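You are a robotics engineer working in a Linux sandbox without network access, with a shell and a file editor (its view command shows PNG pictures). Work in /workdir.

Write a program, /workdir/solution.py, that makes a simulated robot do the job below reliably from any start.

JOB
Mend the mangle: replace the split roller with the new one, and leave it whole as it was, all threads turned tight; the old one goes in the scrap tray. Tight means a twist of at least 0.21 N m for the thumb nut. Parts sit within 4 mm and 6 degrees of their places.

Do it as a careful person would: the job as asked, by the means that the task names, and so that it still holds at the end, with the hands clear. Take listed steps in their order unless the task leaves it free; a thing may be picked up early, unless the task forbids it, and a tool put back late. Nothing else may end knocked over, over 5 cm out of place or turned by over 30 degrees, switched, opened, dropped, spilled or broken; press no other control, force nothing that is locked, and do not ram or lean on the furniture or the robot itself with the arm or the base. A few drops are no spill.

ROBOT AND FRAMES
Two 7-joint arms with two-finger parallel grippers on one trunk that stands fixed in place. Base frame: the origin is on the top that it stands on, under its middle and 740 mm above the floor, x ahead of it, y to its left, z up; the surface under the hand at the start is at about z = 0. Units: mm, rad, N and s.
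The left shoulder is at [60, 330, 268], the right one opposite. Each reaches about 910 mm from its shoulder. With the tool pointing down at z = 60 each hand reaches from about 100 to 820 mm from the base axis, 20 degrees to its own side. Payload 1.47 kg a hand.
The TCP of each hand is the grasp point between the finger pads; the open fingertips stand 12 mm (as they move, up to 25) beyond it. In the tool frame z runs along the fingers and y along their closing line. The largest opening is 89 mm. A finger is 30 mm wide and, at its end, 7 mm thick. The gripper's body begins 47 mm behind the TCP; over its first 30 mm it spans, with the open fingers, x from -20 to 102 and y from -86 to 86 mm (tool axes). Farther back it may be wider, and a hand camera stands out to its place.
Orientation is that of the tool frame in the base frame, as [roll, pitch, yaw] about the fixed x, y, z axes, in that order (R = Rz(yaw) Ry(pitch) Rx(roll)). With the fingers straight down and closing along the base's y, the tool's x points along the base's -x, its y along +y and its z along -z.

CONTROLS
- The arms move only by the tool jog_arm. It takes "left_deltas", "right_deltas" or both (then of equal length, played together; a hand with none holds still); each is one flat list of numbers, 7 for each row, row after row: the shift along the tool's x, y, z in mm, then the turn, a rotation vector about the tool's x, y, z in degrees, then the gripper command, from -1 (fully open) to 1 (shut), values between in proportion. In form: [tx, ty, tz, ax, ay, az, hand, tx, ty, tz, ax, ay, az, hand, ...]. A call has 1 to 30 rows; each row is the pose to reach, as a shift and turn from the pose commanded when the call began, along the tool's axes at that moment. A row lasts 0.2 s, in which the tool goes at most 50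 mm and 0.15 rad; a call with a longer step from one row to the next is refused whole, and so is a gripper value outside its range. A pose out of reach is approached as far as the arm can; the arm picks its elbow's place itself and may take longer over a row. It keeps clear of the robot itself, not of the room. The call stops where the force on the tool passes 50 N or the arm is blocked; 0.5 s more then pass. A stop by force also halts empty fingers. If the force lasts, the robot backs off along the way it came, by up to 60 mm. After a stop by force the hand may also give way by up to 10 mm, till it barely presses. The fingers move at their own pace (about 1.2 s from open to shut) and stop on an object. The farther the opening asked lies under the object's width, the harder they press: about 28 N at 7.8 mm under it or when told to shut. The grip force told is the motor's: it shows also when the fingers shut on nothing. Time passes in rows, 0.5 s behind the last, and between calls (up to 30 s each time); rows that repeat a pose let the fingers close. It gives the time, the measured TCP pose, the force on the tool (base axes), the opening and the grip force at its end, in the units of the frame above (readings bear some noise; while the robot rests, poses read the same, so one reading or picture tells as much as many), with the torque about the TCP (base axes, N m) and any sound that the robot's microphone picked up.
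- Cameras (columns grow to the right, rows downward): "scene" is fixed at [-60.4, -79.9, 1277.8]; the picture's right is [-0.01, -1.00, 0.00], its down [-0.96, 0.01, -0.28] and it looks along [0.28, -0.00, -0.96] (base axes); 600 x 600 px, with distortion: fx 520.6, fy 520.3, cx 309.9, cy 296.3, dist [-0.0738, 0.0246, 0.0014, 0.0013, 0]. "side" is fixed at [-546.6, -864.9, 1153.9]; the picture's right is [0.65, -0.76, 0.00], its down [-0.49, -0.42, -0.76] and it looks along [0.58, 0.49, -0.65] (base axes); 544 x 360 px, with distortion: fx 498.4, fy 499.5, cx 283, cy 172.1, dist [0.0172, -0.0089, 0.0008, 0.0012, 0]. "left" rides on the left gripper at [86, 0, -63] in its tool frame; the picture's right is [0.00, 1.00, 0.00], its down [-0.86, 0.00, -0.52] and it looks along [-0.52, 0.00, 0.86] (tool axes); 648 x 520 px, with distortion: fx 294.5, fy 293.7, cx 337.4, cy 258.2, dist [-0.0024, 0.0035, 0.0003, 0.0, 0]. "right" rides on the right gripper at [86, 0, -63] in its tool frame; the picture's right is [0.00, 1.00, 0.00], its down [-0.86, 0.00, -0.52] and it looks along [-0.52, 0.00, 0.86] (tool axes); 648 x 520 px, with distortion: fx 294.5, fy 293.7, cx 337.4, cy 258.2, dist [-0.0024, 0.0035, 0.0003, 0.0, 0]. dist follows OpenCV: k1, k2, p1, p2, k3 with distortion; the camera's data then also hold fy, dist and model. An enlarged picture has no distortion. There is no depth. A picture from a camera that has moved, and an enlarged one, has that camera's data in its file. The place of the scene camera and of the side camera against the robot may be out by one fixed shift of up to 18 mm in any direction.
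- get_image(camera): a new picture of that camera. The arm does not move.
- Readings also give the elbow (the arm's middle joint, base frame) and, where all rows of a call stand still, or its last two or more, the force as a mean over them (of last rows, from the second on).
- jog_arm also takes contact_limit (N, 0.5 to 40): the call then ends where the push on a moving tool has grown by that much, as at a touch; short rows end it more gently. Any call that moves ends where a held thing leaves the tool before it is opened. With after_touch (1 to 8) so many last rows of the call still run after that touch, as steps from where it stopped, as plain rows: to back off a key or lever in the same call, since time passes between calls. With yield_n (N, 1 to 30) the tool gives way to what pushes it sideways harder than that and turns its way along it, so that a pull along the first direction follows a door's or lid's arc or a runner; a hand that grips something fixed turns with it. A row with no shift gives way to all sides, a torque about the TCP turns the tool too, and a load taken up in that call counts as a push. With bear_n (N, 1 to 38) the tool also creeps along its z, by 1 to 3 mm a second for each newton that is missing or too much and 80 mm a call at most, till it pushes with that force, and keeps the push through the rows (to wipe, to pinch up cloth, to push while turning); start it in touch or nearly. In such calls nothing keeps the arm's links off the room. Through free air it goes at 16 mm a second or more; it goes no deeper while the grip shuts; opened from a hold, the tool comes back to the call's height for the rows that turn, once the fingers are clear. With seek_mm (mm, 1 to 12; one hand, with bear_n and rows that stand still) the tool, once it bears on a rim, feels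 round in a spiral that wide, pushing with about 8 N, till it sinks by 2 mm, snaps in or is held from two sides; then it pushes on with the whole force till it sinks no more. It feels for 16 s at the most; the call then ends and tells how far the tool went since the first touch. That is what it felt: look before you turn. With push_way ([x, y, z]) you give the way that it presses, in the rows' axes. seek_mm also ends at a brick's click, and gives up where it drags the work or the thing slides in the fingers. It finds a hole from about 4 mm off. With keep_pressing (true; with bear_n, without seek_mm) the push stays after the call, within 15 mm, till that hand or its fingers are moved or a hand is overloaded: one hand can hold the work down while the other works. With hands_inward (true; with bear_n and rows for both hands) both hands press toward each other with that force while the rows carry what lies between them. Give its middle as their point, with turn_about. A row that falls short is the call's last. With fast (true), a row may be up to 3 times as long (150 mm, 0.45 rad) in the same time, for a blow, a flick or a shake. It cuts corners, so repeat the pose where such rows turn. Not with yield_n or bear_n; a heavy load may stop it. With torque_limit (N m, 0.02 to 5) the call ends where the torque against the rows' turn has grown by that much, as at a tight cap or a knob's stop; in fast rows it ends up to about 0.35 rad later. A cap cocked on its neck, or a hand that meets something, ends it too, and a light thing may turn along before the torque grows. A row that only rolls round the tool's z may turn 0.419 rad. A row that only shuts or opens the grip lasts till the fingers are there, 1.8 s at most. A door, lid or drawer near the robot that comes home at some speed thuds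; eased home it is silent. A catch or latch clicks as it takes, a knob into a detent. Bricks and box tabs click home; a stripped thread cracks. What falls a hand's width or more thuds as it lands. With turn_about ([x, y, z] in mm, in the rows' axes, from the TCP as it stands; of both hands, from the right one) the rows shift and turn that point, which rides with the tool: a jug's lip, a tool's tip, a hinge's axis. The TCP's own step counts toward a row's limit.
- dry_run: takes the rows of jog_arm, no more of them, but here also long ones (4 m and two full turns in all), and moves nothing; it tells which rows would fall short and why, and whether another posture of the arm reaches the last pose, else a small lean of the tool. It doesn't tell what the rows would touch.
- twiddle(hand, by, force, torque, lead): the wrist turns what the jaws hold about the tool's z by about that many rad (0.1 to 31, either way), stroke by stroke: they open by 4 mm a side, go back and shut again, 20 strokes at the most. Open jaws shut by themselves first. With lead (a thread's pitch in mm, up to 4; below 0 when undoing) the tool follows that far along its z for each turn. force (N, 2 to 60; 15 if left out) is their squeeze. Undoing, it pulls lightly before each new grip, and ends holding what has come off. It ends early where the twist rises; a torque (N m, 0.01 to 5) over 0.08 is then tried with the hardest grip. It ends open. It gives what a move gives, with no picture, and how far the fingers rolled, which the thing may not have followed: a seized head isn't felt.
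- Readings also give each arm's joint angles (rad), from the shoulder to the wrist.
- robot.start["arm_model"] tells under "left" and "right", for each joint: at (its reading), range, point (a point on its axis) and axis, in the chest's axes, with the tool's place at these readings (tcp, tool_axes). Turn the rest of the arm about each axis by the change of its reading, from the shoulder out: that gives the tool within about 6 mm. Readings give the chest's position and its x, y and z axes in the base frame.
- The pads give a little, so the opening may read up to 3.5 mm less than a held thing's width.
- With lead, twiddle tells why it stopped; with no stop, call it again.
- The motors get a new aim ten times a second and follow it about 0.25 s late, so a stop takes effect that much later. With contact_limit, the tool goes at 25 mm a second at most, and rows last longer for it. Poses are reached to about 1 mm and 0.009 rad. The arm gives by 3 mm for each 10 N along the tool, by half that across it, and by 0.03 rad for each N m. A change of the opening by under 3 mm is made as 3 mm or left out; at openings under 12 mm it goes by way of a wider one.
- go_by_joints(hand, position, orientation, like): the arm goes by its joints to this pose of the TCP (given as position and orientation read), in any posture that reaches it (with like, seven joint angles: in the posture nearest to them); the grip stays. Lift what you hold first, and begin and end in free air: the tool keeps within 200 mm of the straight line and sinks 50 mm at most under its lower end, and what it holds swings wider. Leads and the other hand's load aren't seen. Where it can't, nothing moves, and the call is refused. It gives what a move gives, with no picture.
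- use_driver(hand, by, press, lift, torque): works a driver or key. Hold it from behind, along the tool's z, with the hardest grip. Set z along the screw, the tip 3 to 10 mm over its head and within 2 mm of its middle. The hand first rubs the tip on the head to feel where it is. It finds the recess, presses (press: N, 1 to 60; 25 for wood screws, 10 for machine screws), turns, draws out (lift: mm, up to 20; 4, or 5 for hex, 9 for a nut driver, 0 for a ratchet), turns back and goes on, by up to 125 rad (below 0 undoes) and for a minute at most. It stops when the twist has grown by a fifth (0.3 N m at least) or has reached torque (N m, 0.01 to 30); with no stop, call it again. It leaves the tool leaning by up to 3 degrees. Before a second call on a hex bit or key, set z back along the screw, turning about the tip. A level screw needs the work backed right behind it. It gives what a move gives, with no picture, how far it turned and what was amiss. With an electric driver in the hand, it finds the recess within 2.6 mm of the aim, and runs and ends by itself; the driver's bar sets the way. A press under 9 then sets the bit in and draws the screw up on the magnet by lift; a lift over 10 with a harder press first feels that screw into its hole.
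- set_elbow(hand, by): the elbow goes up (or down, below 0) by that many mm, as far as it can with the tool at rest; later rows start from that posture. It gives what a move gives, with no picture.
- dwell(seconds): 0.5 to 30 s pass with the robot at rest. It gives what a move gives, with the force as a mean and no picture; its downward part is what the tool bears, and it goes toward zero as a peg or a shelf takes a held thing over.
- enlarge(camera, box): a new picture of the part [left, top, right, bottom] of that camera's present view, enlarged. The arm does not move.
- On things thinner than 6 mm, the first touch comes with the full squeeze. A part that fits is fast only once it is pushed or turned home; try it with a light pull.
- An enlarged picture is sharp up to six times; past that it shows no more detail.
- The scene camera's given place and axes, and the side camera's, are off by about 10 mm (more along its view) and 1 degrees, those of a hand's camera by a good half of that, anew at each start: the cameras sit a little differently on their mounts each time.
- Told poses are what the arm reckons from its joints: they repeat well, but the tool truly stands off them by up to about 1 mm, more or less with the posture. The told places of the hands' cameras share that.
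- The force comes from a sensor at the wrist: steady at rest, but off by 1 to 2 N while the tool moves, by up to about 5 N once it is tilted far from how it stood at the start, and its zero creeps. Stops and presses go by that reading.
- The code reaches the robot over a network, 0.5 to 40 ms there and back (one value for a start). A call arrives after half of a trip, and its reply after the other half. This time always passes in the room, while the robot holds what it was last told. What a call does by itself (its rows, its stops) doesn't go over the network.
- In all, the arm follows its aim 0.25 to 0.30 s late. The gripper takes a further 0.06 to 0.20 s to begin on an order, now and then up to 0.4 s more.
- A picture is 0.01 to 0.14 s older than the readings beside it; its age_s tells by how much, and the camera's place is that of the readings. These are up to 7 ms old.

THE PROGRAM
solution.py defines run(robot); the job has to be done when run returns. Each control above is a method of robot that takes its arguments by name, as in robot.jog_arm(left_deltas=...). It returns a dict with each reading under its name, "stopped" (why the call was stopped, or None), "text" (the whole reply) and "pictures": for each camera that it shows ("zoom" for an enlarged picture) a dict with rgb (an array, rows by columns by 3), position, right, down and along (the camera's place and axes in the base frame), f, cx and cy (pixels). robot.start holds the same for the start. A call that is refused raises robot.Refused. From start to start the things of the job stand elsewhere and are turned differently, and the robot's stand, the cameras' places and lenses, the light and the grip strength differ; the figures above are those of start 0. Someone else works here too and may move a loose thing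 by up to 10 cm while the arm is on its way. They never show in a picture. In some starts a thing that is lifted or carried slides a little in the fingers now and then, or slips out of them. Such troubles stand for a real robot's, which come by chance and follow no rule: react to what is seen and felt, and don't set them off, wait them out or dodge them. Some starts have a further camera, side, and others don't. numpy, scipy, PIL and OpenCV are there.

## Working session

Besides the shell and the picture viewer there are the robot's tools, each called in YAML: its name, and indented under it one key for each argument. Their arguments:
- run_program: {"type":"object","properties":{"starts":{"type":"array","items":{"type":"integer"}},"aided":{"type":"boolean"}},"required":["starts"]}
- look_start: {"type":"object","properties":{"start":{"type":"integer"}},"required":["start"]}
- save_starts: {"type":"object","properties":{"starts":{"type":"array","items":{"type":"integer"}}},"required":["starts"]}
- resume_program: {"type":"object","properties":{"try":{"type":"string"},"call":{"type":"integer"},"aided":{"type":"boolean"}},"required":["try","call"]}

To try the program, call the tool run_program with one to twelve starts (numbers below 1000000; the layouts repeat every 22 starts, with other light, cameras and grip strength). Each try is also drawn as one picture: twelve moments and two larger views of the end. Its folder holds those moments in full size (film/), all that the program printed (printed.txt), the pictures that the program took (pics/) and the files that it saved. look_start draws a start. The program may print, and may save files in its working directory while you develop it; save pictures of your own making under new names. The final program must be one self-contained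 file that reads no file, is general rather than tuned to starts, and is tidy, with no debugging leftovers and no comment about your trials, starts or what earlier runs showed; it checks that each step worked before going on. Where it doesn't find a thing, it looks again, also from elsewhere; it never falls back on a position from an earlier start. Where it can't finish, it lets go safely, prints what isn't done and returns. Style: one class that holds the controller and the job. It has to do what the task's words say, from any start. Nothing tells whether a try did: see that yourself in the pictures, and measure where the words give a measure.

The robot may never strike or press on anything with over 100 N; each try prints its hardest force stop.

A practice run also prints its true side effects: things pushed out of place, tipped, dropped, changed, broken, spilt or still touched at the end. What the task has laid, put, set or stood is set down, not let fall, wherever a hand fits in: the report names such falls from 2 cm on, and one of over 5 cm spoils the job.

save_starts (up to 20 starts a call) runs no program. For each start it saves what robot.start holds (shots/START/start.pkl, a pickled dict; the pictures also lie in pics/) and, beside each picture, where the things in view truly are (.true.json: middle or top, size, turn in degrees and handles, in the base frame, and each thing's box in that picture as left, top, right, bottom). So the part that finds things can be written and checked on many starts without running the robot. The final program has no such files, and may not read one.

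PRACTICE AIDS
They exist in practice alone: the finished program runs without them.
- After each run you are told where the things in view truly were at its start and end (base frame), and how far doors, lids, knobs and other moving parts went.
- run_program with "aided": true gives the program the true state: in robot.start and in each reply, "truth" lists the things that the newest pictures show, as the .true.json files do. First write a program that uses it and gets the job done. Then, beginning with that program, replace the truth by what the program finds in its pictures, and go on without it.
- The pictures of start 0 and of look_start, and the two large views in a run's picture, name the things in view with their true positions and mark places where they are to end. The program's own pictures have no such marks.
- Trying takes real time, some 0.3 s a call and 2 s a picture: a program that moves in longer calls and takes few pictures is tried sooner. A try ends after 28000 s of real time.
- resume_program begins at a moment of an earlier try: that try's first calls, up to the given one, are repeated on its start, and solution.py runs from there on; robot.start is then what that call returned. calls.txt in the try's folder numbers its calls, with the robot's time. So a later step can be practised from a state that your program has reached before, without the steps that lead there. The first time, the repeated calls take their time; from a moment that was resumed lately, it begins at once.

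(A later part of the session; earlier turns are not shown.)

```bash
cd /workdir; awk '/^176 /,/^369 /' runs/016_start4/log.txt | cut -c1-235 | grep -v "truth\|fit find\|dry_\|get_ " | sed 's/jog_ //' | head -230
```

```text
176 t380 L approach>go 3r [0.3, 0.2, -29.9, 0.1, 0.0, -0.2]  -> [351.9, -84.9, 136.5] (-0.1 0.0 -1.2) F[-0.3, -0.4, 0.4] T[0.06, -0.04, 0.0] w41.1 
      fit fitted BLOCK [177] (351.4 -84.8 0.0 | 0.0 0.0 -90.3) moved [0.17 0.07 0.  ] [-0.    0.    0.66] share 0.00 n 202
      fit fitted BLOCK [177] (307.6 -38.5 0.0 | -0.0 -0.0 76.4) moved [-1.91 -1.25  0.  ] [ -0.    -0.   -13.56] share 0.42 n 158
      fit fitted BLOCK [177] (307.2 -39.3 -0.0 | 0.0 0.0 -101.2) moved [ 2.68  0.88 -0.  ] [  0.     0.   -11.18] share 0.44 n 154
      fit fitted BLOCK [177] (319.3 -39.8 14.9 | 90.0 0.0 -100.7) moved [-1.65  0.    5.48] [ 0.    1.35 -0.  ] share 0.52 n 143
      fit fitted BLOCK [177] (273.0 -39.6 14.9 | 90.0 -0.0 113.6) moved [9.57 0.   0.61] [-0.  -0.4  0. ] share 0.28 n 186
      fit fitted BLOCK [177] (264.1 -27.8 14.9 | 90.0 -0.0 76.8) moved [-14.99   0.    -2.95] [-0.   28.82  0.  ] share 0.60 n 145
      fit fitted BLOCK [177] (319.4 -39.6 14.9 | -90.0 -0.0 80.2) moved [ 1.85 -0.    5.46] [-0.   -2.18 -0.  ] share 0.54 n 139
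      fit fitted BLOCK [177] (275.2 -40.6 14.9 | -90.0 0.0 -64.2) moved [-7.81 -0.    2.2 ] [ 0.  -1.8  0. ] share 0.28 n 181
      fit fitted BLOCK [177] (264.6 -27.4 14.9 | -90.0 -0.0 -103.9) moved [14.39 -0.   -2.88] [ -0.   -28.08  -0.  ] share 0.57 n 143
      fit fitted BLOCK [177] (313.8 -38.6 14.9 | -90.0 -0.0 80.2) moved [ 2.4  -0.    5.58] [ 0.   -8.18 -0.  ] share 0.82 n 127
      fit fitted BLOCK [177] (271.7 -40.0 14.9 | -90.0 0.0 -62.9) moved [-5.84 -0.    0.12] [ 0.  -9.1  0. ] share 0.31 n 173
      fit fitted BLOCK [177] (273.8 -18.8 14.9 | -90.0 0.0 -117.8) moved [ 8.8  -0.   -2.45] [  0.  -26.2   0. ] share 0.34 n 166
      fit fitted BLOCK [177] (313.8 -38.6 14.9 | 90.0 0.0 -100.2) moved [-2.39  0.    5.55] [-0.    7.75 -0.  ] share 0.79 n 131
      fit fitted BLOCK [177] (271.7 -39.1 14.9 | 90.0 -0.0 113.6) moved [6.71 0.   0.47] [-0.   5.6  0. ] share 0.31 n 184
      fit fitted BLOCK [177] (276.9 -18.9 14.9 | 90.0 0.0 58.9) moved [-6.34  0.   -0.54] [ 0.   22.87 -0.  ] share 0.28 n 168
178 t385 cpu2.9 L approach>go 4r [-71.4, -50.5, 21.3, 0.4, -5.0, 8.8]  -> [280.8, -32.9, 114.9] (0.1 5.2 -9.7) F[-0.6, -0.2, 0.5] T[0.03, -0.1, 0.0] w41.1 
      fit fitted BLOCK [179] (313.7 -38.7 14.9 | -90.0 -0.0 80.3) moved [-0.13 -0.    0.12] [-0.   -0.07 -0.  ] share 0.84 n 196
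      fit fitted BLOCK [179] (300.9 -36.0 0.0 | -0.0 0.0 18.0) moved [-3.92 -0.45  0.  ] [-0.    0.   18.01] share 0.36 n 228
      fit fitted BLOCK [179] (296.5 -35.4 0.0 | 0.0 -0.0 -162.3) moved [ 8.31 -0.16  0.  ] [ 0.   -0.   17.69] share 0.36 n 238
181 t386 L take>move 2r [3.0, 0.2, 33.9, -0.0, 0.0, -0.0]  -> [280.8, -33.7, 81.2] (0.2 5.3 -9.6) F[-0.5, -0.1, 0.3] T[0.01, -0.07, 0.01] w41.1 
182 t388 L take>move 10r [4.1, -0.2, 45.9, -0.0, 0.1, 0.0] {'contact_limit': 5} -> [281.5, -33.2, 34.7] (0.1 5.2 -9.6) F[-0.2, -0.5, 0.5] T[0.06, -0.05, 0.01] w41.1 
      fit fitted BLOCK [183] (313.6 -38.9 14.9 | -90.0 -0.0 79.5) moved [-0.2  -0.   -0.03] [0.   0.77 0.  ] share 0.72 n 188
      fit fitted BLOCK [183] (303.8 -39.8 0.0 | -0.0 0.0 34.2) moved [-3.91  0.92  0.  ] [-0.    0.    4.15] share 0.36 n 227
      fit fitted BLOCK [183] (304.0 -39.9 0.0 | 0.0 -0.0 -146.7) moved [ 3.73 -0.75  0.  ] [ 0.   -0.    3.33] share 0.31 n 236
      fit fitted BLOCK [183] (264.6 -21.4 14.9 | 90.0 -0.0 62.4) moved [-3.01 -0.   -2.88] [-0.    8.37  0.  ] share 0.30 n 228
      fit fitted BLOCK [183] (313.7 -38.6 14.9 | 90.0 -0.0 -100.3) moved [ 0.22 -0.    2.91] [ 0.   -4.31  0.  ] share 0.76 n 187
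      fit fitted BLOCK [183] (273.9 -57.1 14.9 | 90.0 -0.0 143.2) moved [-2.06  0.   -2.81] [-0.   11.18  0.  ] share 0.31 n 183
      fit fitted BLOCK [183] (265.0 -20.9 14.9 | -90.0 0.0 -118.7) moved [ 2.29 -0.   -2.86] [ 0.   -7.34  0.  ] share 0.30 n 233
      fit fitted BLOCK [183] (313.7 -38.9 14.9 | -90.0 0.0 79.5) moved [-0.48 -0.    2.96] [0.   4.49 0.  ] share 0.72 n 188
      fit fitted BLOCK [183] (270.4 -47.9 14.9 | -90.0 -0.0 -47.2) moved [-7.15  0.    0.76] [-0.   -0.77 -0.  ] share 0.28 n 165
      fit fitted BLOCK [183] (313.7 -38.9 14.9 | -90.0 0.0 79.5) moved [-0.48 -0.    2.96] [0.   4.49 0.  ] share 0.72 n 188
      fit fitted BLOCK [183] (261.3 -34.0 14.9 | -90.0 -0.0 -91.6) moved [-5.51 -0.   -3.27] [ 0.  13.6 -0. ] share 0.38 n 205
      fit fitted BLOCK [183] (290.6 -4.8 14.9 | -90.0 -0.0 -170.8) moved [-2.09  0.   -3.36] [-0.    8.85 -0.  ] share 0.29 n 197
      fit fitted BLOCK [183] (313.7 -38.6 14.9 | 90.0 -0.0 -100.3) moved [ 0.22 -0.    2.91] [ 0.   -4.31  0.  ] share 0.76 n 187
      fit fitted BLOCK [183] (262.0 -31.2 14.9 | 90.0 -0.0 84.2) moved [ 8.09 -0.   -2.03] [ -0.   -17.81   0.  ] share 0.42 n 208
      fit fitted BLOCK [183] (290.0 -3.7 14.9 | 90.0 -0.0 9.1) moved [ 1.88 -0.   -4.66] [ 0.   -8.85  0.  ] share 0.24 n 197
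      fit fitted BLOCK [183] (311.4 -34.3 14.6 | -179.7 90.0 0.0) moved [-0.   -4.9   4.73] [ 6.29 -0.   -0.  ] share 0.41 n 204
      fit fitted BLOCK [183] (277.7 -19.3 14.6 | 31.6 90.0 0.0) moved [-0.   -0.3  -3.24] [1.64 0.   0.  ] share 0.21 n 219
      fit fitted BLOCK [183] (278.7 -58.0 14.6 | -34.5 90.0 0.0) moved [-0.   -2.76 -3.84] [-4.48 -0.    0.  ] share 0.20 n 196
      fit fitted BLOCK [183] (317.9 -37.0 14.6 | -14.7 -90.0 0.0) moved [-0.    1.52 -1.4 ] [-20.72   0.     0.  ] share 0.27 n 190
      fit fitted BLOCK [183] (273.0 -17.7 14.6 | 146.3 -90.0 0.0) moved [ 0.    1.25 -8.14] [-3.71 -0.   -0.  ] share 0.18 n 197
      fit fitted BLOCK [183] (273.1 -56.4 14.6 | -146.3 -90.0 0.0) moved [ 0.   -1.44 -7.92] [3.75 0.   0.  ] share 0.22 n 188
      fit fitted BLOCK [183] (317.8 -37.0 14.4 | -14.6 -90.0 0.0) moved [-0.    1.58 -1.27] [-20.65  -0.    -0.  ] share 0.29 n 191
      fit fitted BLOCK [183] (273.3 -26.3 14.4 | 155.0 -90.0 0.0) moved [ 0.    8.55 -3.58] [ 5.  0. -0.] share 0.26 n 192
      fit fitted BLOCK [183] (272.9 -56.5 14.4 | -146.0 -90.0 0.0) moved [ 0.   -1.39 -8.1 ] [3.97 0.   0.  ] share 0.20 n 180
      fit fitted BLOCK [183] (311.3 -34.2 14.4 | -179.8 90.0 0.0) moved [-0.   -4.99  4.85] [ 6.16 -0.   -0.  ] share 0.40 n 204
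      fit fitted BLOCK [183] (277.6 -19.3 14.4 | 31.7 90.0 0.0) moved [-0.   -0.31 -3.34] [1.68 0.   0.  ] share 0.20 n 219
      fit fitted BLOCK [183] (277.7 -56.5 14.4 | -31.6 90.0 0.0) moved [ 0.   -1.   -3.97] [-1.55 -0.    0.  ] share 0.19 n 197
      fit fitted BLOCK [183] (315.8 -40.3 46.1 | 180.0 -18.8 167.3) moved [ 6.6  -0.08  2.25] [-0.21  0.    0.62] share 0.26 n 217
      fit fitted BLOCK [183] (289.9 -34.4 46.1 | 180.0 -18.8 -1.8) moved [-2.79 -0.69 -0.95] [ 3.28 -0.   -9.63] share 0.25 n 184
##### Trying again: the second bearing block isn't between the fingers.
184 t390 cpu1.4 L back_off>grip 1r [0.0, 0.0, 0.0, 0.0, 0.0, 0.0]  -> [281.2, -33.2, 34.4] (0.1 5.2 -9.6) F[-0.53, -0.26, 0.41] T[0.06, -0.06, 0.0] w41.1 
186 t392 L bring>back_off 3r [-6.6, -0.0, -74.7, 0.0, 0.0, 0.0]  -> [281.1, -33.5, 110.7] (-0.1 5.0 -9.7) F[-0.3, -0.6, 0.6] T[0.08, -0.04, 0.0] w41.1 
187 t395 cpu2.5 L approach>go 3r [-0.6, -0.6, -4.7, 0.0, 0.1, 0.6]  -> [280.6, -32.9, 114.4] (-0.0 5.1 -10.2) F[-0.4, -0.3, 0.5] T[0.05, -0.07, 0.0] w41.1 
      fit fitted BLOCK [188] (313.7 -38.5 14.9 | 90.0 -0.0 -99.7) moved [-0.06  0.    0.  ] [0.   0.62 0.  ] share 0.89 n 195
      fit fitted BLOCK [188] (300.4 -33.1 -0.0 | -0.0 0.0 5.5) moved [-4.3   2.53 -0.  ] [-0.   -0.    5.49] share 0.35 n 229
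      fit fitted BLOCK [188] (304.9 -37.1 -0.0 | -0.0 -0.0 -159.7) moved [-0.19  1.48 -0.  ] [-0.   -0.   20.29] share 0.36 n 239
190 t396 L take>move 2r [3.1, 0.2, 33.8, -0.0, 0.0, -0.6]  -> [281.3, -32.8, 80.6] (0.1 5.2 -9.6) F[-0.5, -0.3, 0.2] T[0.05, -0.07, 0.0] w41.1 
191 t399 L take>move 10r [3.9, 0.1, 45.8, -0.0, 0.0, 0.0] {'contact_limit': 5} -> [280.7, -33.1, 34.3] (0.1 5.2 -9.6) F[-0.4, -0.2, 0.2] T[0.04, -0.06, 0.01] w41.1 
      fit fitted BLOCK [192] (313.7 -38.9 14.9 | 90.0 -0.0 -100.3) moved [ 0.33 -0.   -0.04] [-0.   -0.59 -0.  ] share 0.81 n 187
      fit fitted BLOCK [192] (302.3 -40.0 0.0 | 0.0 -0.0 35.1) moved [-5.44  1.51  0.  ] [ 0.   -0.    5.12] share 0.33 n 228
      fit fitted BLOCK [192] (304.1 -40.3 -0.0 | 0.0 -0.0 -147.2) moved [ 4.   -0.33 -0.  ] [ 0.   -0.    2.85] share 0.32 n 236
193 t400 L take>grip 1r [0.0, 0.0, 0.0, 0.0, 0.0, 0.0]  -> [281.3, -32.9, 34.8] (0.1 4.9 -9.6) F[-0.19, 0.09, 0.68] T[0.03, -0.1, 0.01] w29.3 
194 t402 L rise>move 3r [-5.2, -0.0, -59.8, 0.0, 0.0, 0.0]  -> [281.0, -32.5, 94.7] (0.1 5.0 -9.6) F[-0.6, -0.2, -0.7] T[0.03, -0.08, 0.0] w29.3 
195 t404 L carry>go 10r [65.9, 69.4, -6.0, -6.0, -0.0, -67.7]  -> [334.6, -112.7, 94.6] (-0.3 4.9 58.2) F[-0.4, -0.1, -0.9] T[0.02, -0.06, 0.0] w29.3 
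      fit measure_load BLOCK [196] (351.5 -85.7 73.3 | 89.2 -0.3 -31.9) moved [ 0.05 -1.46  1.47] [-0.87 -0.12  0.03] share 0.81 n 115
      fit measure_load BLOCK [196] (351.1 -86.3 71.8 | 87.8 -0.4 -31.9) moved [ 0.02 -2.89  2.17] [-2.26 -0.11  0.05] share 0.92 n 118
197 t406 L set_down>move 3r [5.4, -0.1, 46.0, 0.1, 2.2, -0.1]  -> [335.3, -111.5, 48.5] (-0.1 2.6 58.3) F[-0.5, 0.0, -0.9] T[-0.01, -0.07, 0.0] w29.3 
198 t408 L set_down>lower 11r [0.9, -0.0, 18.0, 0.0, -0.0, -0.0] {'contact_limit': 3} -> [335.5, -111.8, 35.5] (-0.1 2.6 58.2) F[-0.5, 0.1, 0.6] T[-0.01, -0.05, 0.0] w29.3 STOP 10
199 t409 L let_go>grip 1r [0.0, 0.0, 0.0, 0.0, 0.0, 0.0]  -> [335.5, -111.8, 35.5] (-0.1 2.6 58.2) F[-0.43, -0.01, 0.38] T[0.0, -0.05, 0.01] w40.7 
200 t410 L let_go>move 3r [-3.7, 0.0, -79.9, 0.0, 0.0, 0.0]  -> [335.2, -110.7, 115.3] (-0.2 2.6 58.2) F[-0.5, -0.1, -0.1] T[0.02, -0.07, 0.0] w40.7 
201 t415 cpu2.8 L approach>go 8r [-16.8, -0.1, 7.2, 0.2, 47.6, -0.1]  -> [326.3, -125.7, 109.5] (-0.1 -44.9 58.7) F[-0.1, 0.8, 0.4] T[-0.13, 0.01, -0.01] w40.7 
      fit fitted BLOCK [202] (352.9 -82.5 14.9 | 90.0 -0.0 -30.4) moved [-0.02 -0.   -1.77] [0.   1.25 0.  ] share 0.86 n 177
      fit fitted BLOCK [202] (334.3 -114.9 0.0 | 0.0 -0.0 149.0) moved [-3.05 -1.6   0.  ] [ 0.   -0.   11.03] share 0.49 n 196
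      fit fitted BLOCK [202] (349.2 -85.8 0.0 | 0.0 -0.0 -121.4) moved [-3.87 -1.52  0.  ] [ 0.   -0.   -7.43] share 0.21 n 201
      fit fitted BLOCK [202] (488.7 -149.0 0.0 | 0.0 0.0 85.3) moved [ 4.01 -1.69  0.  ] [ 0.    0.   -4.73] share 0.44 n 142
      fit fitted BLOCK [202] (334.3 -115.1 -0.0 | -0.0 0.0 -30.6) moved [ 3.13  1.41 -0.  ] [-0.    0.   11.45] share 0.44 n 196
      fit fitted BLOCK [202] (344.2 -88.5 -0.0 | -0.0 0.0 77.0) moved [-0.55  5.05 -0.  ] [-0.    0.   11.03] share 0.23 n 207
      fit fitted BLOCK [202] (490.4 -149.5 0.0 | -0.0 -0.0 -94.4) moved [-3.45  3.43  0.  ] [-0.   -0.   -4.38] share 0.45 n 137
204 t417 L take>move 2r [-22.9, 1.0, 25.4, 0.9, 0.0, -0.8]  -> [327.8, -124.5, 74.9] (-0.1 -44.9 59.8) F[0.1, 0.5, 0.6] T[-0.11, 0.02, 0.01] w40.7 
205 t419 L take>move 10r [-32.5, 0.1, 32.5, -0.0, 0.0, 0.0] {'contact_limit': 5} -> [327.8, -124.6, 28.4] (-0.1 -44.9 59.8) F[0.2, 0.6, 0.6] T[-0.11, 0.04, 0.02] w40.7 
      fit fitted BLOCK [206] (353.5 -82.7 14.9 | 90.0 -0.0 -32.2) moved [ 0.68 -0.   -0.1 ] [ 0.   -1.74 -0.  ] share 0.66 n 169
      fit fitted BLOCK [206] (344.5 -97.7 -0.0 | -0.0 -0.0 70.1) moved [-6.63  0.37 -0.  ] [-0.   -0.   -1.92] share 0.12 n 207
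      fit fitted BLOCK [206] (342.1 -124.7 -0.0 | -0.0 -0.0 97.2) moved [-1.77 -5.   -0.  ] [-0.   -0.   25.24] share 0.14 n 148
      fit fitted BLOCK [206] (299.9 -153.5 -0.0 | -0.0 0.0 11.6) moved [ 0.97  4.01 -0.  ] [-0.    0.   11.59] share 0.11 n 66
      fit fitted BLOCK [206] (344.6 -96.6 0.0 | -0.0 0.0 -120.2) moved [ 5.56 -0.6   0.  ] [ -0.     0.   -12.23] share 0.12 n 202
      fit fitted BLOCK [206] (339.9 -118.0 0.0 | -0.0 -0.0 -122.6) moved [-3.96  0.76  0.  ] [ -0.    -0.   -14.61] share 0.32 n 158
      fit fitted BLOCK [206] (300.2 -153.0 -0.0 | 0.0 -0.0 -168.4) moved [-1.33 -4.45 -0.  ] [ 0.   -0.   11.57] share 0.08 n 72
      fit fitted BLOCK [206] (353.6 -82.8 14.9 | 90.0 0.0 -32.2) moved [-1.04 -0.   -2.59] [ 0.    3.77 -0.  ] share 0.64 n 169
      fit fitted BLOCK [206] (344.2 -132.0 14.9 | 90.0 -0.0 -163.8) moved [-3.52 -0.    0.73] [0.   4.21 0.  ] share 0.20 n 162
      fit fitted BLOCK [206] (322.0 -115.5 14.9 | 90.0 -0.0 117.0) moved [-5.39 -0.    6.79] [0.   8.98 0.  ] share 0.17 n 188
      fit fitted BLOCK [206] (353.4 -82.8 14.9 | -90.0 0.0 148.8) moved [ 1.18  0.   -2.43] [-0.   -4.79  0.  ] share 0.46 n 170
      fit fitted BLOCK [206] (336.5 -133.9 14.9 | -90.0 0.0 3.4) moved [-4.44 -0.    0.5 ] [-0.   8.6  0. ] share 0.27 n 183
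      fit fitted BLOCK [206] (323.6 -114.7 14.9 | -90.0 0.0 -65.9) moved [ 5.09 -0.    8.58] [-0.   -6.13  0.  ] share 0.22 n 186
      fit fitted BLOCK [206] (336.4 -133.9 14.9 | -90.0 0.0 3.3) moved [-1.49  0.   -0.43] [-0.   -3.35  0.  ] share 0.27 n 183
      fit fitted BLOCK [206] (353.3 -82.7 14.9 | -90.0 0.0 149.0) moved [-0.47  0.    0.02] [-0.    1.02  0.  ] share 0.49 n 170
      fit fitted BLOCK [206] (316.1 -106.5 14.9 | -90.0 -0.0 -81.4) moved [0.22 0.   2.2 ] [ 0.   -2.58 -0.  ] share 0.23 n 201
      fit fitted BLOCK [206] (337.6 -131.7 14.9 | 90.0 -0.0 -170.2) moved [0.33 0.   1.79] [0.   9.83 0.  ] share 0.23 n 173
      fit fitted BLOCK [206] (353.5 -82.7 14.9 | 90.0 0.0 -32.2) moved [ 0.67 -0.   -0.1 ] [ 0.   -2.16 -0.  ] share 0.66 n 169
      fit fitted BLOCK [206] (317.7 -105.7 14.9 | 90.0 0.0 103.4) moved [ 0.41 -0.    3.82] [ 0.    7.38 -0.  ] share 0.20 n 213
      fit fitted BLOCK [206] (320.0 -116.1 14.6 | -51.8 90.0 0.0) moved [ 0.   -0.71 -4.58] [-9.79  0.    0.  ] share 0.29 n 174
      fit fitted BLOCK [206] (355.1 -85.4 14.6 | 126.7 90.0 0.0) moved [-0.   -0.55  0.57] [-17.33  -0.    -0.  ] share 0.23 n 149
      fit fitted BLOCK [206] (343.6 -137.1 14.6 | -107.7 90.0 0.0) moved [ 0.   -2.19 -1.64] [6.27 0.   0.  ] share 0.23 n 119
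      fit fitted BLOCK [206] (322.5 -114.8 14.6 | -125.7 -90.0 0.0) moved [ 0.    1.43 -1.87] [12.26 -0.   -0.  ] share 0.19 n 170
      fit fitted BLOCK [206] (354.6 -84.6 14.6 | 63.8 -90.0 0.0) moved [-0.    1.48  0.5 ] [27.83  0.    0.  ] share 0.30 n 107
      fit fitted BLOCK [206] (344.3 -140.6 14.6 | -82.0 -90.0 0.0) moved [-0.    1.39 -5.1 ] [-16.05  -0.     0.  ] share 0.19 n 107
      fit fitted BLOCK [206] (322.8 -115.1 14.4 | -120.4 -90.0 0.0) moved [ 0.    1.85 -1.85] [17.57 -0.   -0.  ] share 0.17 n 158
      fit fitted BLOCK [206] (354.7 -84.6 14.4 | 63.7 -90.0 0.0) moved [-0.    1.43  0.44] [27.71  0.   -0.  ] share 0.35 n 107
      fit fitted BLOCK [206] (344.1 -140.8 14.4 | -82.4 -90.0 0.0) moved [-0.    1.17 -5.22] [-16.35   0.    -0.  ] share 0.20 n 107
      fit fitted BLOCK [206] (320.0 -116.1 14.4 | -52.1 90.0 0.0) moved [ 0.   -0.77 -4.57] [-10.14   0.     0.  ] share 0.30 n 174
      fit fitted BLOCK [206] (355.2 -85.2 14.4 | 126.4 90.0 0.0) moved [-0.   -0.67  0.45] [-17.6   0.    0. ] share 0.25 n 149
      fit fitted BLOCK [206] (343.6 -137.1 14.4 | -107.7 90.0 0.0) moved [ 0.   -2.2  -1.61] [6.28 0.   0.  ] share 0.24 n 119
      fit fitted BLOCK [206] (342.6 -92.7 46.1 | 180.0 -18.8 -91.7) moved [-1.73  4.33 -0.59] [-0.53 -0.    1.57] share 0.20 n 212
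< truncated lines 116-125 >
... -> [360.2, -71.4, 49.3] (0.6 45.3 58.9) F[-0.34, -0.92, 0.37] T[0.1, -0.09, -0.03] w40.7 
214 t432 L let_go>move 3r [-56.9, 0.0, -56.2, 0.0, 0.0, 0.0]  -> [359.8, -71.1, 128.9] (0.6 45.2 59.0) F[-0.4, -0.9, -0.1] T[0.05, -0.06, -0.02] w40.7 
215 t435 L approach>go 7r [-15.5, -0.6, 5.9, -0.3, 45.3, 0.3]  -> [352.0, -83.9, 136.6] (-0.1 0.0 58.4) F[-0.3, 0.0, 0.1] T[0.01, -0.04, -0.01] w40.7 
      fit fitted BLOCK [216] (352.7 -83.1 -0.0 | 0.0 0.0 -31.1) moved [ 0.16  1.11 -0.  ] [0.   0.   0.56] share 0.79 n 202
      fit fitted BLOCK [216] (353.3 -83.5 -0.0 | -0.0 -0.0 149.8) moved [ 0.22  3.04 -0.  ] [-0.   -0.   -0.15] share 0.64 n 202
      fit fitted BLOCK [216] (492.4 -143.6 -0.0 | -0.0 0.0 -89.7) moved [-0.56 -0.35 -0.  ] [ -0.     0.   -23.72] share 0.21 n 170
      fit fitted BLOCK [216] (352.7 -83.1 -0.0 | 0.0 0.0 -31.1) moved [-0.91 -2.98 -0.  ] [ 0.   0.  -1.1] share 0.79 n 202
      fit fitted BLOCK [216] (491.4 -143.8 -0.0 | -0.0 0.0 90.7) moved [ 0.82  1.43 -0.  ] [ -0.     0.   -23.35] share 0.22 n 169
      fit fitted BLOCK [216] (357.5 -74.9 14.9 | 90.0 -0.0 -24.1) moved [-0.11  0.    6.89] [0.   5.89 0.  ] share 0.40 n 195
      fit fitted BLOCK [216] (353.9 -122.4 14.9 | 90.0 -0.0 177.4) moved [-1.91 -0.   -2.41] [ 0.   -2.58  0.  ] share 0.26 n 223
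      fit fitted BLOCK [216] (316.2 -92.1 14.9 | 90.0 0.0 94.6) moved [ 1.47 -0.   -5.66] [-0.   -1.44 -0.  ] share 0.25 n 237
      fit fitted BLOCK [216] (359.9 -71.8 14.9 | -90.0 0.0 139.4) moved [-0.45  0.    2.95] [-0.   10.63  0.  ] share 0.38 n 208
      fit fitted BLOCK [216] (354.0 -118.6 14.9 | -90.0 -0.0 10.7) moved [ 1.98 -0.    1.42] [ -0.  -10.7  -0. ] share 0.21 n 222
      fit fitted BLOCK [216] (321.5 -82.1 14.9 | -90.0 -0.0 -109.8) moved [-10.9    0.     0.61] [-0.   25.77 -0.  ] share 0.27 n 236
      fit fitted BLOCK [216] (360.2 -72.2 14.9 | -90.0 0.0 138.3) moved [4.96 0.   4.71] [-0.   -0.31  0.  ] share 0.38 n 208
      fit fitted BLOCK [216] (329.0 -105.6 14.9 | -90.0 -0.0 -43.1) moved [ 1.14 -0.    0.3 ] [ 0.   -4.94 -0.  ] share 0.35 n 213
      fit fitted BLOCK [216] (365.8 -115.9 14.9 | -90.0 -0.0 33.4) moved [ 7.58 -0.   -2.14] [-0.   -9.38 -0.  ] share 0.31 n 236
      fit fitted BLOCK [216] (360.7 -72.8 14.9 | 90.0 0.0 -43.9) moved [-4.18  0.    4.83] [ 0.   -1.92 -0.  ] share 0.38 n 211
      fit fitted BLOCK [216] (329.3 -105.2 14.9 | 90.0 -0.0 135.5) moved [-1.01 -0.    0.82] [-0.    3.55  0.  ] share 0.33 n 210
      fit fitted BLOCK [216] (352.4 -118.3 14.9 | 90.0 -0.0 -160.1) moved [ 5.65 -0.    1.13] [ 0.   -4.12  0.  ] share 0.28 n 243
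      fit fitted BLOCK [216] (357.7 -67.2 14.6 | 121.5 90.0 0.0) moved [ 0.    3.55 -4.75] [-4.51  0.    0.  ] share 0.37 n 176
      fit fitted BLOCK [216] (328.6 -100.5 14.6 | -39.6 90.0 0.0) moved [ 0.   -1.69  3.49] [ 8.39  0.   -0.  ] share 0.28 n 215
      fit fitted BLOCK [216] (347.2 -115.7 14.6 | -81.0 90.0 0.0) moved [0.   3.08 3.52] [-8.96  0.   -0.  ] share 0.38 n 219
      fit fitted BLOCK [216] (357.7 -67.3 14.6 | 58.3 -90.0 0.0) moved [-0.   -3.62 -4.78] [ 4.31 -0.    0.  ] share 0.35 n 186
      fit fitted BLOCK [216] (324.8 -105.4 14.6 | -137.9 -90.0 0.0) moved [-0.    2.14 -2.68] [-5.89 -0.   -0.  ] share 0.35 n 181
      fit fitted BLOCK [216] (345.9 -117.0 14.6 | -103.9 -90.0 0.0) moved [ 0.   -3.86  1.91] [ 4.09 -0.    0.  ] share 0.32 n 182
      fit fitted BLOCK [216] (357.7 -67.4 14.4 | 58.2 -90.0 0.0) moved [-0.   -3.67 -4.67] [4.24 0.   0.  ] share 0.37 n 186
      fit fitted BLOCK [216] (324.8 -105.5 14.4 | -137.9 -90.0 0.0) moved [-0.    2.14 -2.74] [-5.88 -0.   -0.  ] share 0.34 n 181
      fit fitted BLOCK [216] (345.9 -117.1 14.4 | -103.9 -90.0 0.0) moved [ 0.   -3.87  1.82] [ 4.09 -0.    0.  ] share 0.33 n 182
      fit fitted BLOCK [216] (357.6 -67.3 14.4 | 121.4 90.0 0.0) moved [ 0.    3.54 -4.65] [-4.56  0.    0.  ] share 0.37 n 176
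      fit fitted BLOCK [216] (328.0 -101.3 14.4 | -40.2 90.0 0.0) moved [ 0.   -1.72  2.55] [ 7.8 -0.  -0. ] share 0.29 n 216
      fit fitted BLOCK [216] (347.1 -115.7 14.4 | -81.0 90.0 0.0) moved [0.   3.08 3.47] [-9.01  0.   -0.  ] share 0.38 n 219
      fit fitted BLOCK [216] (354.0 -75.4 46.1 | -180.0 -18.8 -109.3) moved [-1.1  -4.92 -0.37] [-0.42 -0.    1.24] share 0.35 n 240
      fit fitted BLOCK [216] (345.7 -100.9 46.1 | -180.0 -18.8 78.4) moved [ 2.96 -9.64  1.01] [-1.8   0.    5.29] share 0.30 n 213
      fit fitted BLOCK [216] (497.7 -171.3 46.1 | 180.0 -18.8 89.7) moved [-8.78  1.67 -2.99] [-0.11 -0.    0.32] share 0.48 n 52
218 t437 L take>move 2r [1.1, 0.2, 34.2, 0.0, 0.0, -0.5]  -> [353.0, -83.5, 102.6] (0.0 0.1 58.9) F[-0.5, -0.1, 0.2] T[0.01, -0.07, 0.0] w40.7 
219 t440 L take>move 10r [0.1, -0.1, 46.2, -0.0, 0.0, 0.0] {'contact_limit': 5} -> [352.5, -82.8, 55.9] (0.0 0.0 58.9) F[0.0, 0.1, 0.3] T[-0.01, 0.01, 0.0] w40.7 
      fit fitted BLOCK [220] (352.5 -83.1 -0.0 | 0.0 0.0 -31.4) moved [-0.17 -0.06 -0.  ] [ 0.   0.  -0.3] share 0.81 n 192
      fit fitted BLOCK [220] (355.4 -79.6 0.0 | 0.0 -0.0 30.3) moved [ 2.69 -2.48  0.  ] [ 0.   -0.   30.35] share 0.35 n 189
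      fit fitted BLOCK [220] (353.3 -79.9 -0.0 | -0.0 -0.0 -159.3) moved [-0.61  2.71 -0.  ] [-0.   -0.   20.72] share 0.28 n 216
221 t441 L take>grip 1r [0.0, 0.0, 0.0, 0.0, 0.0, 0.0]  -> [352.6, -83.0, 56.2] (-0.1 0.0 58.9) F[-0.26, -0.09, 0.3] T[0.0, -0.04, -0.01] w29.7 
222 t442 L rise>move 4r [0.0, 0.0, -60.0, 0.0, 0.0, 0.0]  -> [352.6, -82.9, 115.7] (0.0 0.0 58.9) F[-0.1, -0.1, -1.0] T[0.01, 0.0, -0.01] w29.7 
223 t445 L carry>go 11r [-77.9, -164.4, -194.1, 0.0, -0.0, 60.6]  -> [171.5, -65.1, 309.7] (-0.0 -0.1 -1.6) F[-0.1, -0.2, -1.3] T[0.03, -0.01, 0.0] w29.7 
      fit measure_load BLOCK [224] (171.4 -64.9 253.0 | 0.7 0.0 -91.5) moved [-0.2  -0.26 -0.73] [0.6  0.08 0.08] share 0.79 n 125
      fit measure_load BLOCK [224] (171.2 -65.0 252.5 | 1.4 0.1 -91.6) moved [-0.16 -0.44 -1.24] [1.3  0.11 0.05] share 0.80 n 124
      fit measure_mangle FRAME [224] (175.1 55.7 -0.0 | -0.0 -0.1 88.2) moved [ 0.52 -0.02 -0.01] [-0.03 -0.13 -0.17] share 0.84 n 485
      mangle (175.0 55.2 -0.0 | 0.0 -0.0 88.3) seen (175.0 55.7 -0.0 | -0.0 -0.1 88.2) mount [ 2.55  3.76 -6.46] [-0.25  0.58 -0.36]
      fit measure_load BLOCK [224] (171.3 -64.9 252.7 | 1.1 0.1 -91.5) moved [-0.01 -0.1  -0.27] [0.34 0.03 0.04] share 0.81 n 125
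      fit measure_load BLOCK [224] (171.2 -64.9 252.4 | 1.4 0.1 -91.5) moved [ 0.01 -0.19 -0.53] [0.7  0.04 0.03] share 0.81 n 124
225 t446 L feel_in>move 1r [0.9, -0.2, -0.9, 0.0, -0.9, 0.3]  -> [172.4, -64.9, 309.8] (0.1 1.0 -2.1) F[-0.4, -0.2, -1.3] T[0.04, -0.05, -0.01] w29.7 
226 t448 L feel_in>move 4r [0.8, 0.0, 48.8, -0.0, 0.0, -0.0]  -> [172.3, -64.4, 262.0] (0.1 0.9 -2.1) F[-0.3, -0.2, -1.1] T[0.03, -0.04, -0.01] w29.7 
227 t452 L feel_in>lower 28r [1.2, 0.2, 74.6, -0.0, -0.0, -0.0] {'contact_limit': 3} -> [172.0, -64.8, 209.5] (0.1 0.9 -2.1) F[-1.1, -0.4, -1.5] T[0.04, -0.04, 0.0] w29.7 STOP 19
228 t455 L rise>move 11r [-0.9, -0.1, -54.5, 0.0, 0.0, 0.0] {'contact_limit': 9.3} -> [172.3, -64.5, 264.5] (0.1 0.9 -2.1) F[-0.3, 0.2, -1.2] T[-0.03, -0.04, -0.01] w29.7 
229 t456 L rise>move 2r [-0.7, -0.1, -46.5, 0.0, 0.0, 0.0]  -> [172.0, -64.5, 310.9] (0.1 1.0 -2.1) F[-0.1, -0.1, -1.5] T[0.02, 0.0, -0.01] w29.7 
230 t457 L carry>go 3r [0.8, 0.2, -0.2, -0.2, -0.0, -0.3]  -> [173.1, -64.8, 310.7] (0.1 0.9 -1.6) F[-0.3, -0.2, -1.4] T[0.03, -0.04, -0.01] w29.3 
      fit measure_load BLOCK [231] (172.0 -64.5 253.8 | 0.2 0.2 -91.5) moved [0.01 0.13 0.09] [ 0.15  0.01 -0.02] share 0.79 n 121
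      fit measure_load BLOCK [231] (172.0 -64.5 253.7 | 0.3 0.2 -91.5) moved [0.01 0.12 0.03] [ 0.26  0.02 -0.02] share 0.81 n 121
      fit measure_mangle FRAME [231] (175.3 55.5 -0.1 | -0.0 -0.1 88.2) moved [ 0.22 -0.24 -0.12] [-0.03 -0.1  -0.15] share 0.83 n 487
      mangle (175.1 55.2 -0.0 | 0.0 -0.0 88.3) seen (175.2 55.5 -0.2 | -0.0 -0.1 88.2) mount [ 2.5   3.75 -6.44] [-0.25  0.59 -0.37]
      fit measure_load BLOCK [231] (172.0 -64.4 253.8 | 0.2 0.2 -91.5) moved [-0.03  0.   -0.03] [ 0.06  0.01 -0.01] share 0.80 n 121
      fit measure_load BLOCK [231] (172.0 -64.4 253.7 | 0.3 0.2 -91.5) moved [-0.02 -0.01 -0.07] [ 0.11  0.02 -0.01] share 0.81 n 121
232 t458 L feel_in>move 1r [-0.2, 0.1, 0.4, 0.0, -0.2, 0.1]  -> [173.1, -64.8, 310.7] (0.1 0.9 -1.6) F[-0.5, -0.2, -1.3] T[0.03, -0.06, -0.01] w29.3 
233 t459 L feel_in>move 4r [0.8, 0.0, 49.0, -0.0, -0.0, 0.1]  -> [172.7, -65.1, 261.7] (-0.2 1.0 -1.7) F[-0.4, 0.0, -1.0] T[0.01, -0.05, -0.01] w29.3 
234 t463 L feel_in>lower 28r [1.4, -0.1, 74.5, 0.0, -0.0, 0.0] {'contact_limit': 3} -> [172.1, -65.2, 220.7] (-0.1 1.2 -1.7) F[-1.2, 0.1, -1.4] T[0.02, -0.05, -0.01] w29.3 STOP 16
235 t465 L rise>move 9r [-0.9, 0.1, -43.2, 0.0, 0.0, 0.0] {'contact_limit': 9.3} -> [173.1, -65.0, 264.2] (-0.1 1.1 -1.7) F[-0.3, -0.1, -1.4] T[0.01, -0.03, -0.01] w29.3 
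236 t466 L rise>move 2r [-1.0, 0.1, -46.7, 0.0, 0.0, 0.0]  -> [172.5, -64.8, 311.2] (-0.1 1.1 -1.7) F[-0.4, -0.2, -1.5] T[0.04, -0.05, -0.01] w29.3 
      fit measure_load BLOCK [237] (171.2 -64.6 254.2 | 0.1 0.1 -91.6) moved [-0.07 -0.02 -0.03] [ 0.03  0.07 -0.01] share 0.83 n 121
      fit measure_load BLOCK [237] (171.2 -64.6 254.2 | 0.1 0.1 -91.6) moved [-0.07 -0.03 -0.06] [ 0.07  0.07 -0.01] share 0.83 n 121
238 t467 L feel_in>move 1r [0.3, 1.2, 0.3, 0.0, 0.0, 0.2]  -> [172.4, -66.3, 310.5] (-0.1 1.1 -2.2) F[-0.3, -0.1, -1.5] T[0.03, -0.04, 0.0] w29.3 
239 t469 L feel_in>move 4r [1.1, -0.1, 49.0, -0.0, -0.0, -0.1]  -> [172.9, -66.2, 261.2] (-0.1 1.1 -2.2) F[-0.3, -0.2, -1.1] T[0.03, -0.04, 0.0] w29.3 
240 t471 L feel_in>lower 27r [1.4, -0.1, 74.4, -0.0, -0.0, -0.1] {'contact_limit': 3} -> [172.6, -66.9, 241.9] (-0.1 1.2 -2.2) F[-0.9, -0.2, -1.3] T[0.05, 0.0, 0.0] w29.3 STOP 10
241 t473 L rise>move 5r [-0.5, 0.0, -22.0, 0.0, 0.0, 0.0] {'contact_limit': 9.3} -> [173.4, -65.9, 263.8] (-0.1 1.1 -2.2) F[-0.3, 0.0, -1.3] T[0.01, -0.04, -0.01] w29.3 
242 t474 L rise>move 2r [-1.0, 0.1, -47.1, 0.0, 0.0, 0.0]  -> [173.0, -66.0, 310.1] (-0.0 1.2 -2.2) F[-0.2, -0.1, -1.4] T[0.02, -0.03, -0.01] w29.3 
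      fit measure_load BLOCK [243] (171.5 -65.7 253.1 | 0.0 0.1 -92.1) moved [ 0.03 -0.03 -0.05] [ 0.05 -0.02 -0.02] share 0.83 n 121
      fit measure_load BLOCK [243] (171.5 -65.7 253.0 | 0.1 0.1 -92.1) moved [ 0.03 -0.05 -0.1 ] [ 0.12 -0.02 -0.03] share 0.83 n 121
244 t474 L feel_in>move 1r [-0.1, -2.6, 0.1, 0.0, -0.0, -0.3]  -> [173.2, -64.0, 310.8] (-0.1 1.1 -1.7) F[-0.2, -0.3, -1.1] T[0.06, -0.03, -0.01] w29.3 
245 t476 L feel_in>move 4r [0.9, -0.1, 49.0, 0.0, -0.0, 0.0]  -> [172.5, -63.2, 261.7] (-0.1 1.1 -1.7) F[-0.2, 0.0, -1.2] T[0.0, -0.03, -0.01] w29.3 
246 t479 L feel_in>lower 28r [1.7, 0.1, 74.5, 0.0, -0.0, 0.0] {'contact_limit': 3} -> [172.3, -64.0, 224.6] (-0.1 1.2 -1.7) F[-0.7, -1.2, -1.5] T[0.0, -0.01, -0.02] w29.3 STOP 15
247 t481 L rise>move 8r [-0.8, 0.1, -39.4, 0.0, 0.0, 0.0] {'contact_limit': 9.3} -> [173.0, -63.8, 264.5] (-0.1 1.1 -1.7) F[-0.3, -0.1, -1.7] T[0.02, -0.04, 0.0] w29.3 
248 t482 L rise>move 2r [-1.0, 0.1, -46.5, 0.0, 0.0, 0.0]  -> [173.0, -64.0, 310.4] (-0.0 1.2 -1.7) F[-0.5, 0.0, -1.4] T[0.0, -0.07, 0.0] w29.3 
      fit measure_load BLOCK [249] (171.6 -63.7 253.4 | 0.0 0.2 -91.6) moved [-0.01  0.03  0.03] [ 0.02  0.01 -0.01] share 0.83 n 121
      fit measure_load BLOCK [249] (171.6 -63.7 253.4 | 0.1 0.2 -91.6) moved [-0.01  0.04  0.03] [ 0.03  0.01 -0.01] share 0.83 n 121
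250 t483 L feel_in>move 1r [1.4, 1.0, -0.0, 0.0, -0.0, 0.2]  -> [174.1, -64.9, 310.4] (-0.0 1.2 -1.7) F[-0.5, -0.3, -1.5] T[0.06, -0.07, -0.01] w29.3 
251 t484 L feel_in>move 4r [1.0, -0.0, 48.9, -0.0, -0.0, 0.0]  -> [174.5, -64.7, 262.0] (-0.1 1.1 -1.7) F[-0.2, -0.4, -1.1] T[0.06, -0.03, -0.01] w29.3 
252 t487 L feel_in>lower 28r [1.4, 0.0, 74.6, 0.0, -0.0, 0.0] {'contact_limit': 3} -> [173.6, -65.8, 251.3] (-0.1 1.3 -1.8) F[-2.1, -0.3, -0.3] T[-0.01, 0.06, -0.01] w29.3 STOP 8 
253 t488 L rise>move 3r [-0.3, 0.0, -12.7, 0.0, 0.0, 0.0] {'contact_limit': 9.3} -> [173.8, -65.2, 263.8] (-0.1 1.2 -2.1) F[-0.4, -0.2, -1.3] T[0.03, -0.06, -0.01] w29.3 
254 t489 L rise>move 2r [-1.1, 0.1, -47.2, 0.0, 0.0, 0.0]  -> [173.6, -65.2, 311.5] (-0.0 1.2 -2.1) F[-0.5, -0.2, -1.5] T[0.04, -0.06, 0.0] w29.3 
      fit measure_load BLOCK [255] (172.1 -64.8 254.5 | 0.0 0.2 -92.1) moved [-0.04 -0.03 -0.03] [-0.03  0.06 -0.03] share 0.79 n 121
      fit measure_load BLOCK [255] (172.2 -64.8 254.5 | -0.0 0.2 -92.1) moved [-0.04 -0.02 -0.01] [-0.06  0.06 -0.03] share 0.79 n 121
256 t490 L feel_in>move 1r [-2.0, -0.5, 0.7, -0.1, 0.1, -0.1]  -> [171.3, -65.1, 310.7] (-0.1 1.2 -2.1) F[-0.6, -0.3, -1.7] T[0.06, -0.08, 0.0] w29.3 
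257 t491 L feel_in>move 4r [1.1, -0.2, 49.0, -0.0, 0.0, -0.1]  -> [172.2, -64.3, 261.9] (-0.1 1.2 -2.1) F[-0.2, -0.3, -1.3] T[0.05, -0.03, 0.0] w29.3 
258 t497 L feel_in>lower 28r [1.4, 0.1, 74.6, -0.0, 0.0, -0.1] {'contact_limit': 3} -> [172.0, -65.0, 190.5] (-0.1 1.2 -1.6) F[-0.3, 0.0, 0.6] T[0.02, -0.03, 0.0] w29.3 STOP 27
259 t498 L let_go>grip 1r [0.0, 0.0, 0.0, 0.0, 0.0, 0.0]  -> [172.0, -65.0, 190.4] (-0.1 1.2 -1.6) F[-0.36, -0.21, 0.06] T[0.05, -0.06, 0.0] w40.7 
260 t499 L let_go>move 3r [-1.7, -0.0, -80.0, 0.0, 0.0, 0.0]  -> [171.7, -63.8, 270.2] (-0.2 1.2 -1.6) F[-0.4, -0.3, -0.1] T[0.05, -0.06, 0.0] w40.7 
      fit measure_mangle FRAME [261] (174.5 55.4 -0.1 | 0.1 -0.1 88.2) moved [ 0.18  0.57 -0.14] [ 0.13 -0.07 -0.09] share 0.75 n 434
      mangle (175.0 55.2 -0.0 | 0.0 -0.0 88.3) seen (174.6 55.4 -0.1 | 0.1 -0.1 88.2) mount [ 2.5   3.77 -6.46] [-0.25  0.59 -0.36]
      fit check_seat BLOCK [261] (169.8 -64.4 132.6 | -0.2 0.5 -92.8) moved [-0.31 -1.32 -1.05] [-0.07  0.46 -0.97] share 0.90 n 134
##### Done second bearing block
262 t503 L approach>go 14r [222.2, -298.8, 129.1, -0.2, 1.2, -29.5]  -> [400.0, 227.3, 135.9] (0.1 0.1 27.7) F[-0.7, -0.2, -0.1] T[0.04, -0.11, 0.0] w40.7 
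      fit fitted BLOCK [263] (399.0 227.5 0.0 | -0.0 -0.0 117.4) moved [0.01 0.65 0.  ] [-0.   -0.   -0.44] share 0.81 n 203
      fit fitted BLOCK [263] (398.6 227.9 0.0 | 0.0 0.0 -62.9) moved [-0.48 -0.78  0.  ] [0.   0.   3.14] share 0.78 n 203
      fit fitted BLOCK [263] (399.0 227.5 0.0 | -0.0 -0.0 117.5) moved [-0.06  0.65  0.  ] [-0.  -0.   3.5] share 0.78 n 203
265 t504 L take>move 2r [-0.7, -0.5, 33.9, -0.0, 0.0, 0.4]  -> [399.6, 226.9, 102.3] (0.1 0.1 27.1) F[-0.5, -0.1, 0.2] T[0.02, -0.07, -0.01] w40.7 
266 t506 L take>move 10r [-0.1, -0.3, 46.1, -0.0, 0.0, -0.1] {'contact_limit': 5} -> [399.2, 227.1, 55.5] (0.1 0.1 27.1) F[-0.6, -0.1, 0.2] T[0.01, -0.1, 0.0] w40.7 
      fit fitted BLOCK [267] (398.6 226.8 0.0 | 0.0 0.0 117.8) moved [-0.48  0.62  0.  ] [0.   0.   0.37] share 0.81 n 192
      fit fitted BLOCK [267] (409.8 227.3 0.0 | -0.0 0.0 73.9) moved [-0.25 -4.81  0.  ] [ -0.     0.   -16.08] share 0.34 n 212
      fit fitted BLOCK [267] (400.8 230.2 0.0 | 0.0 0.0 -79.3) moved [-2.71 -4.2   0.  ] [ 0.    0.   10.68] share 0.38 n 196
```

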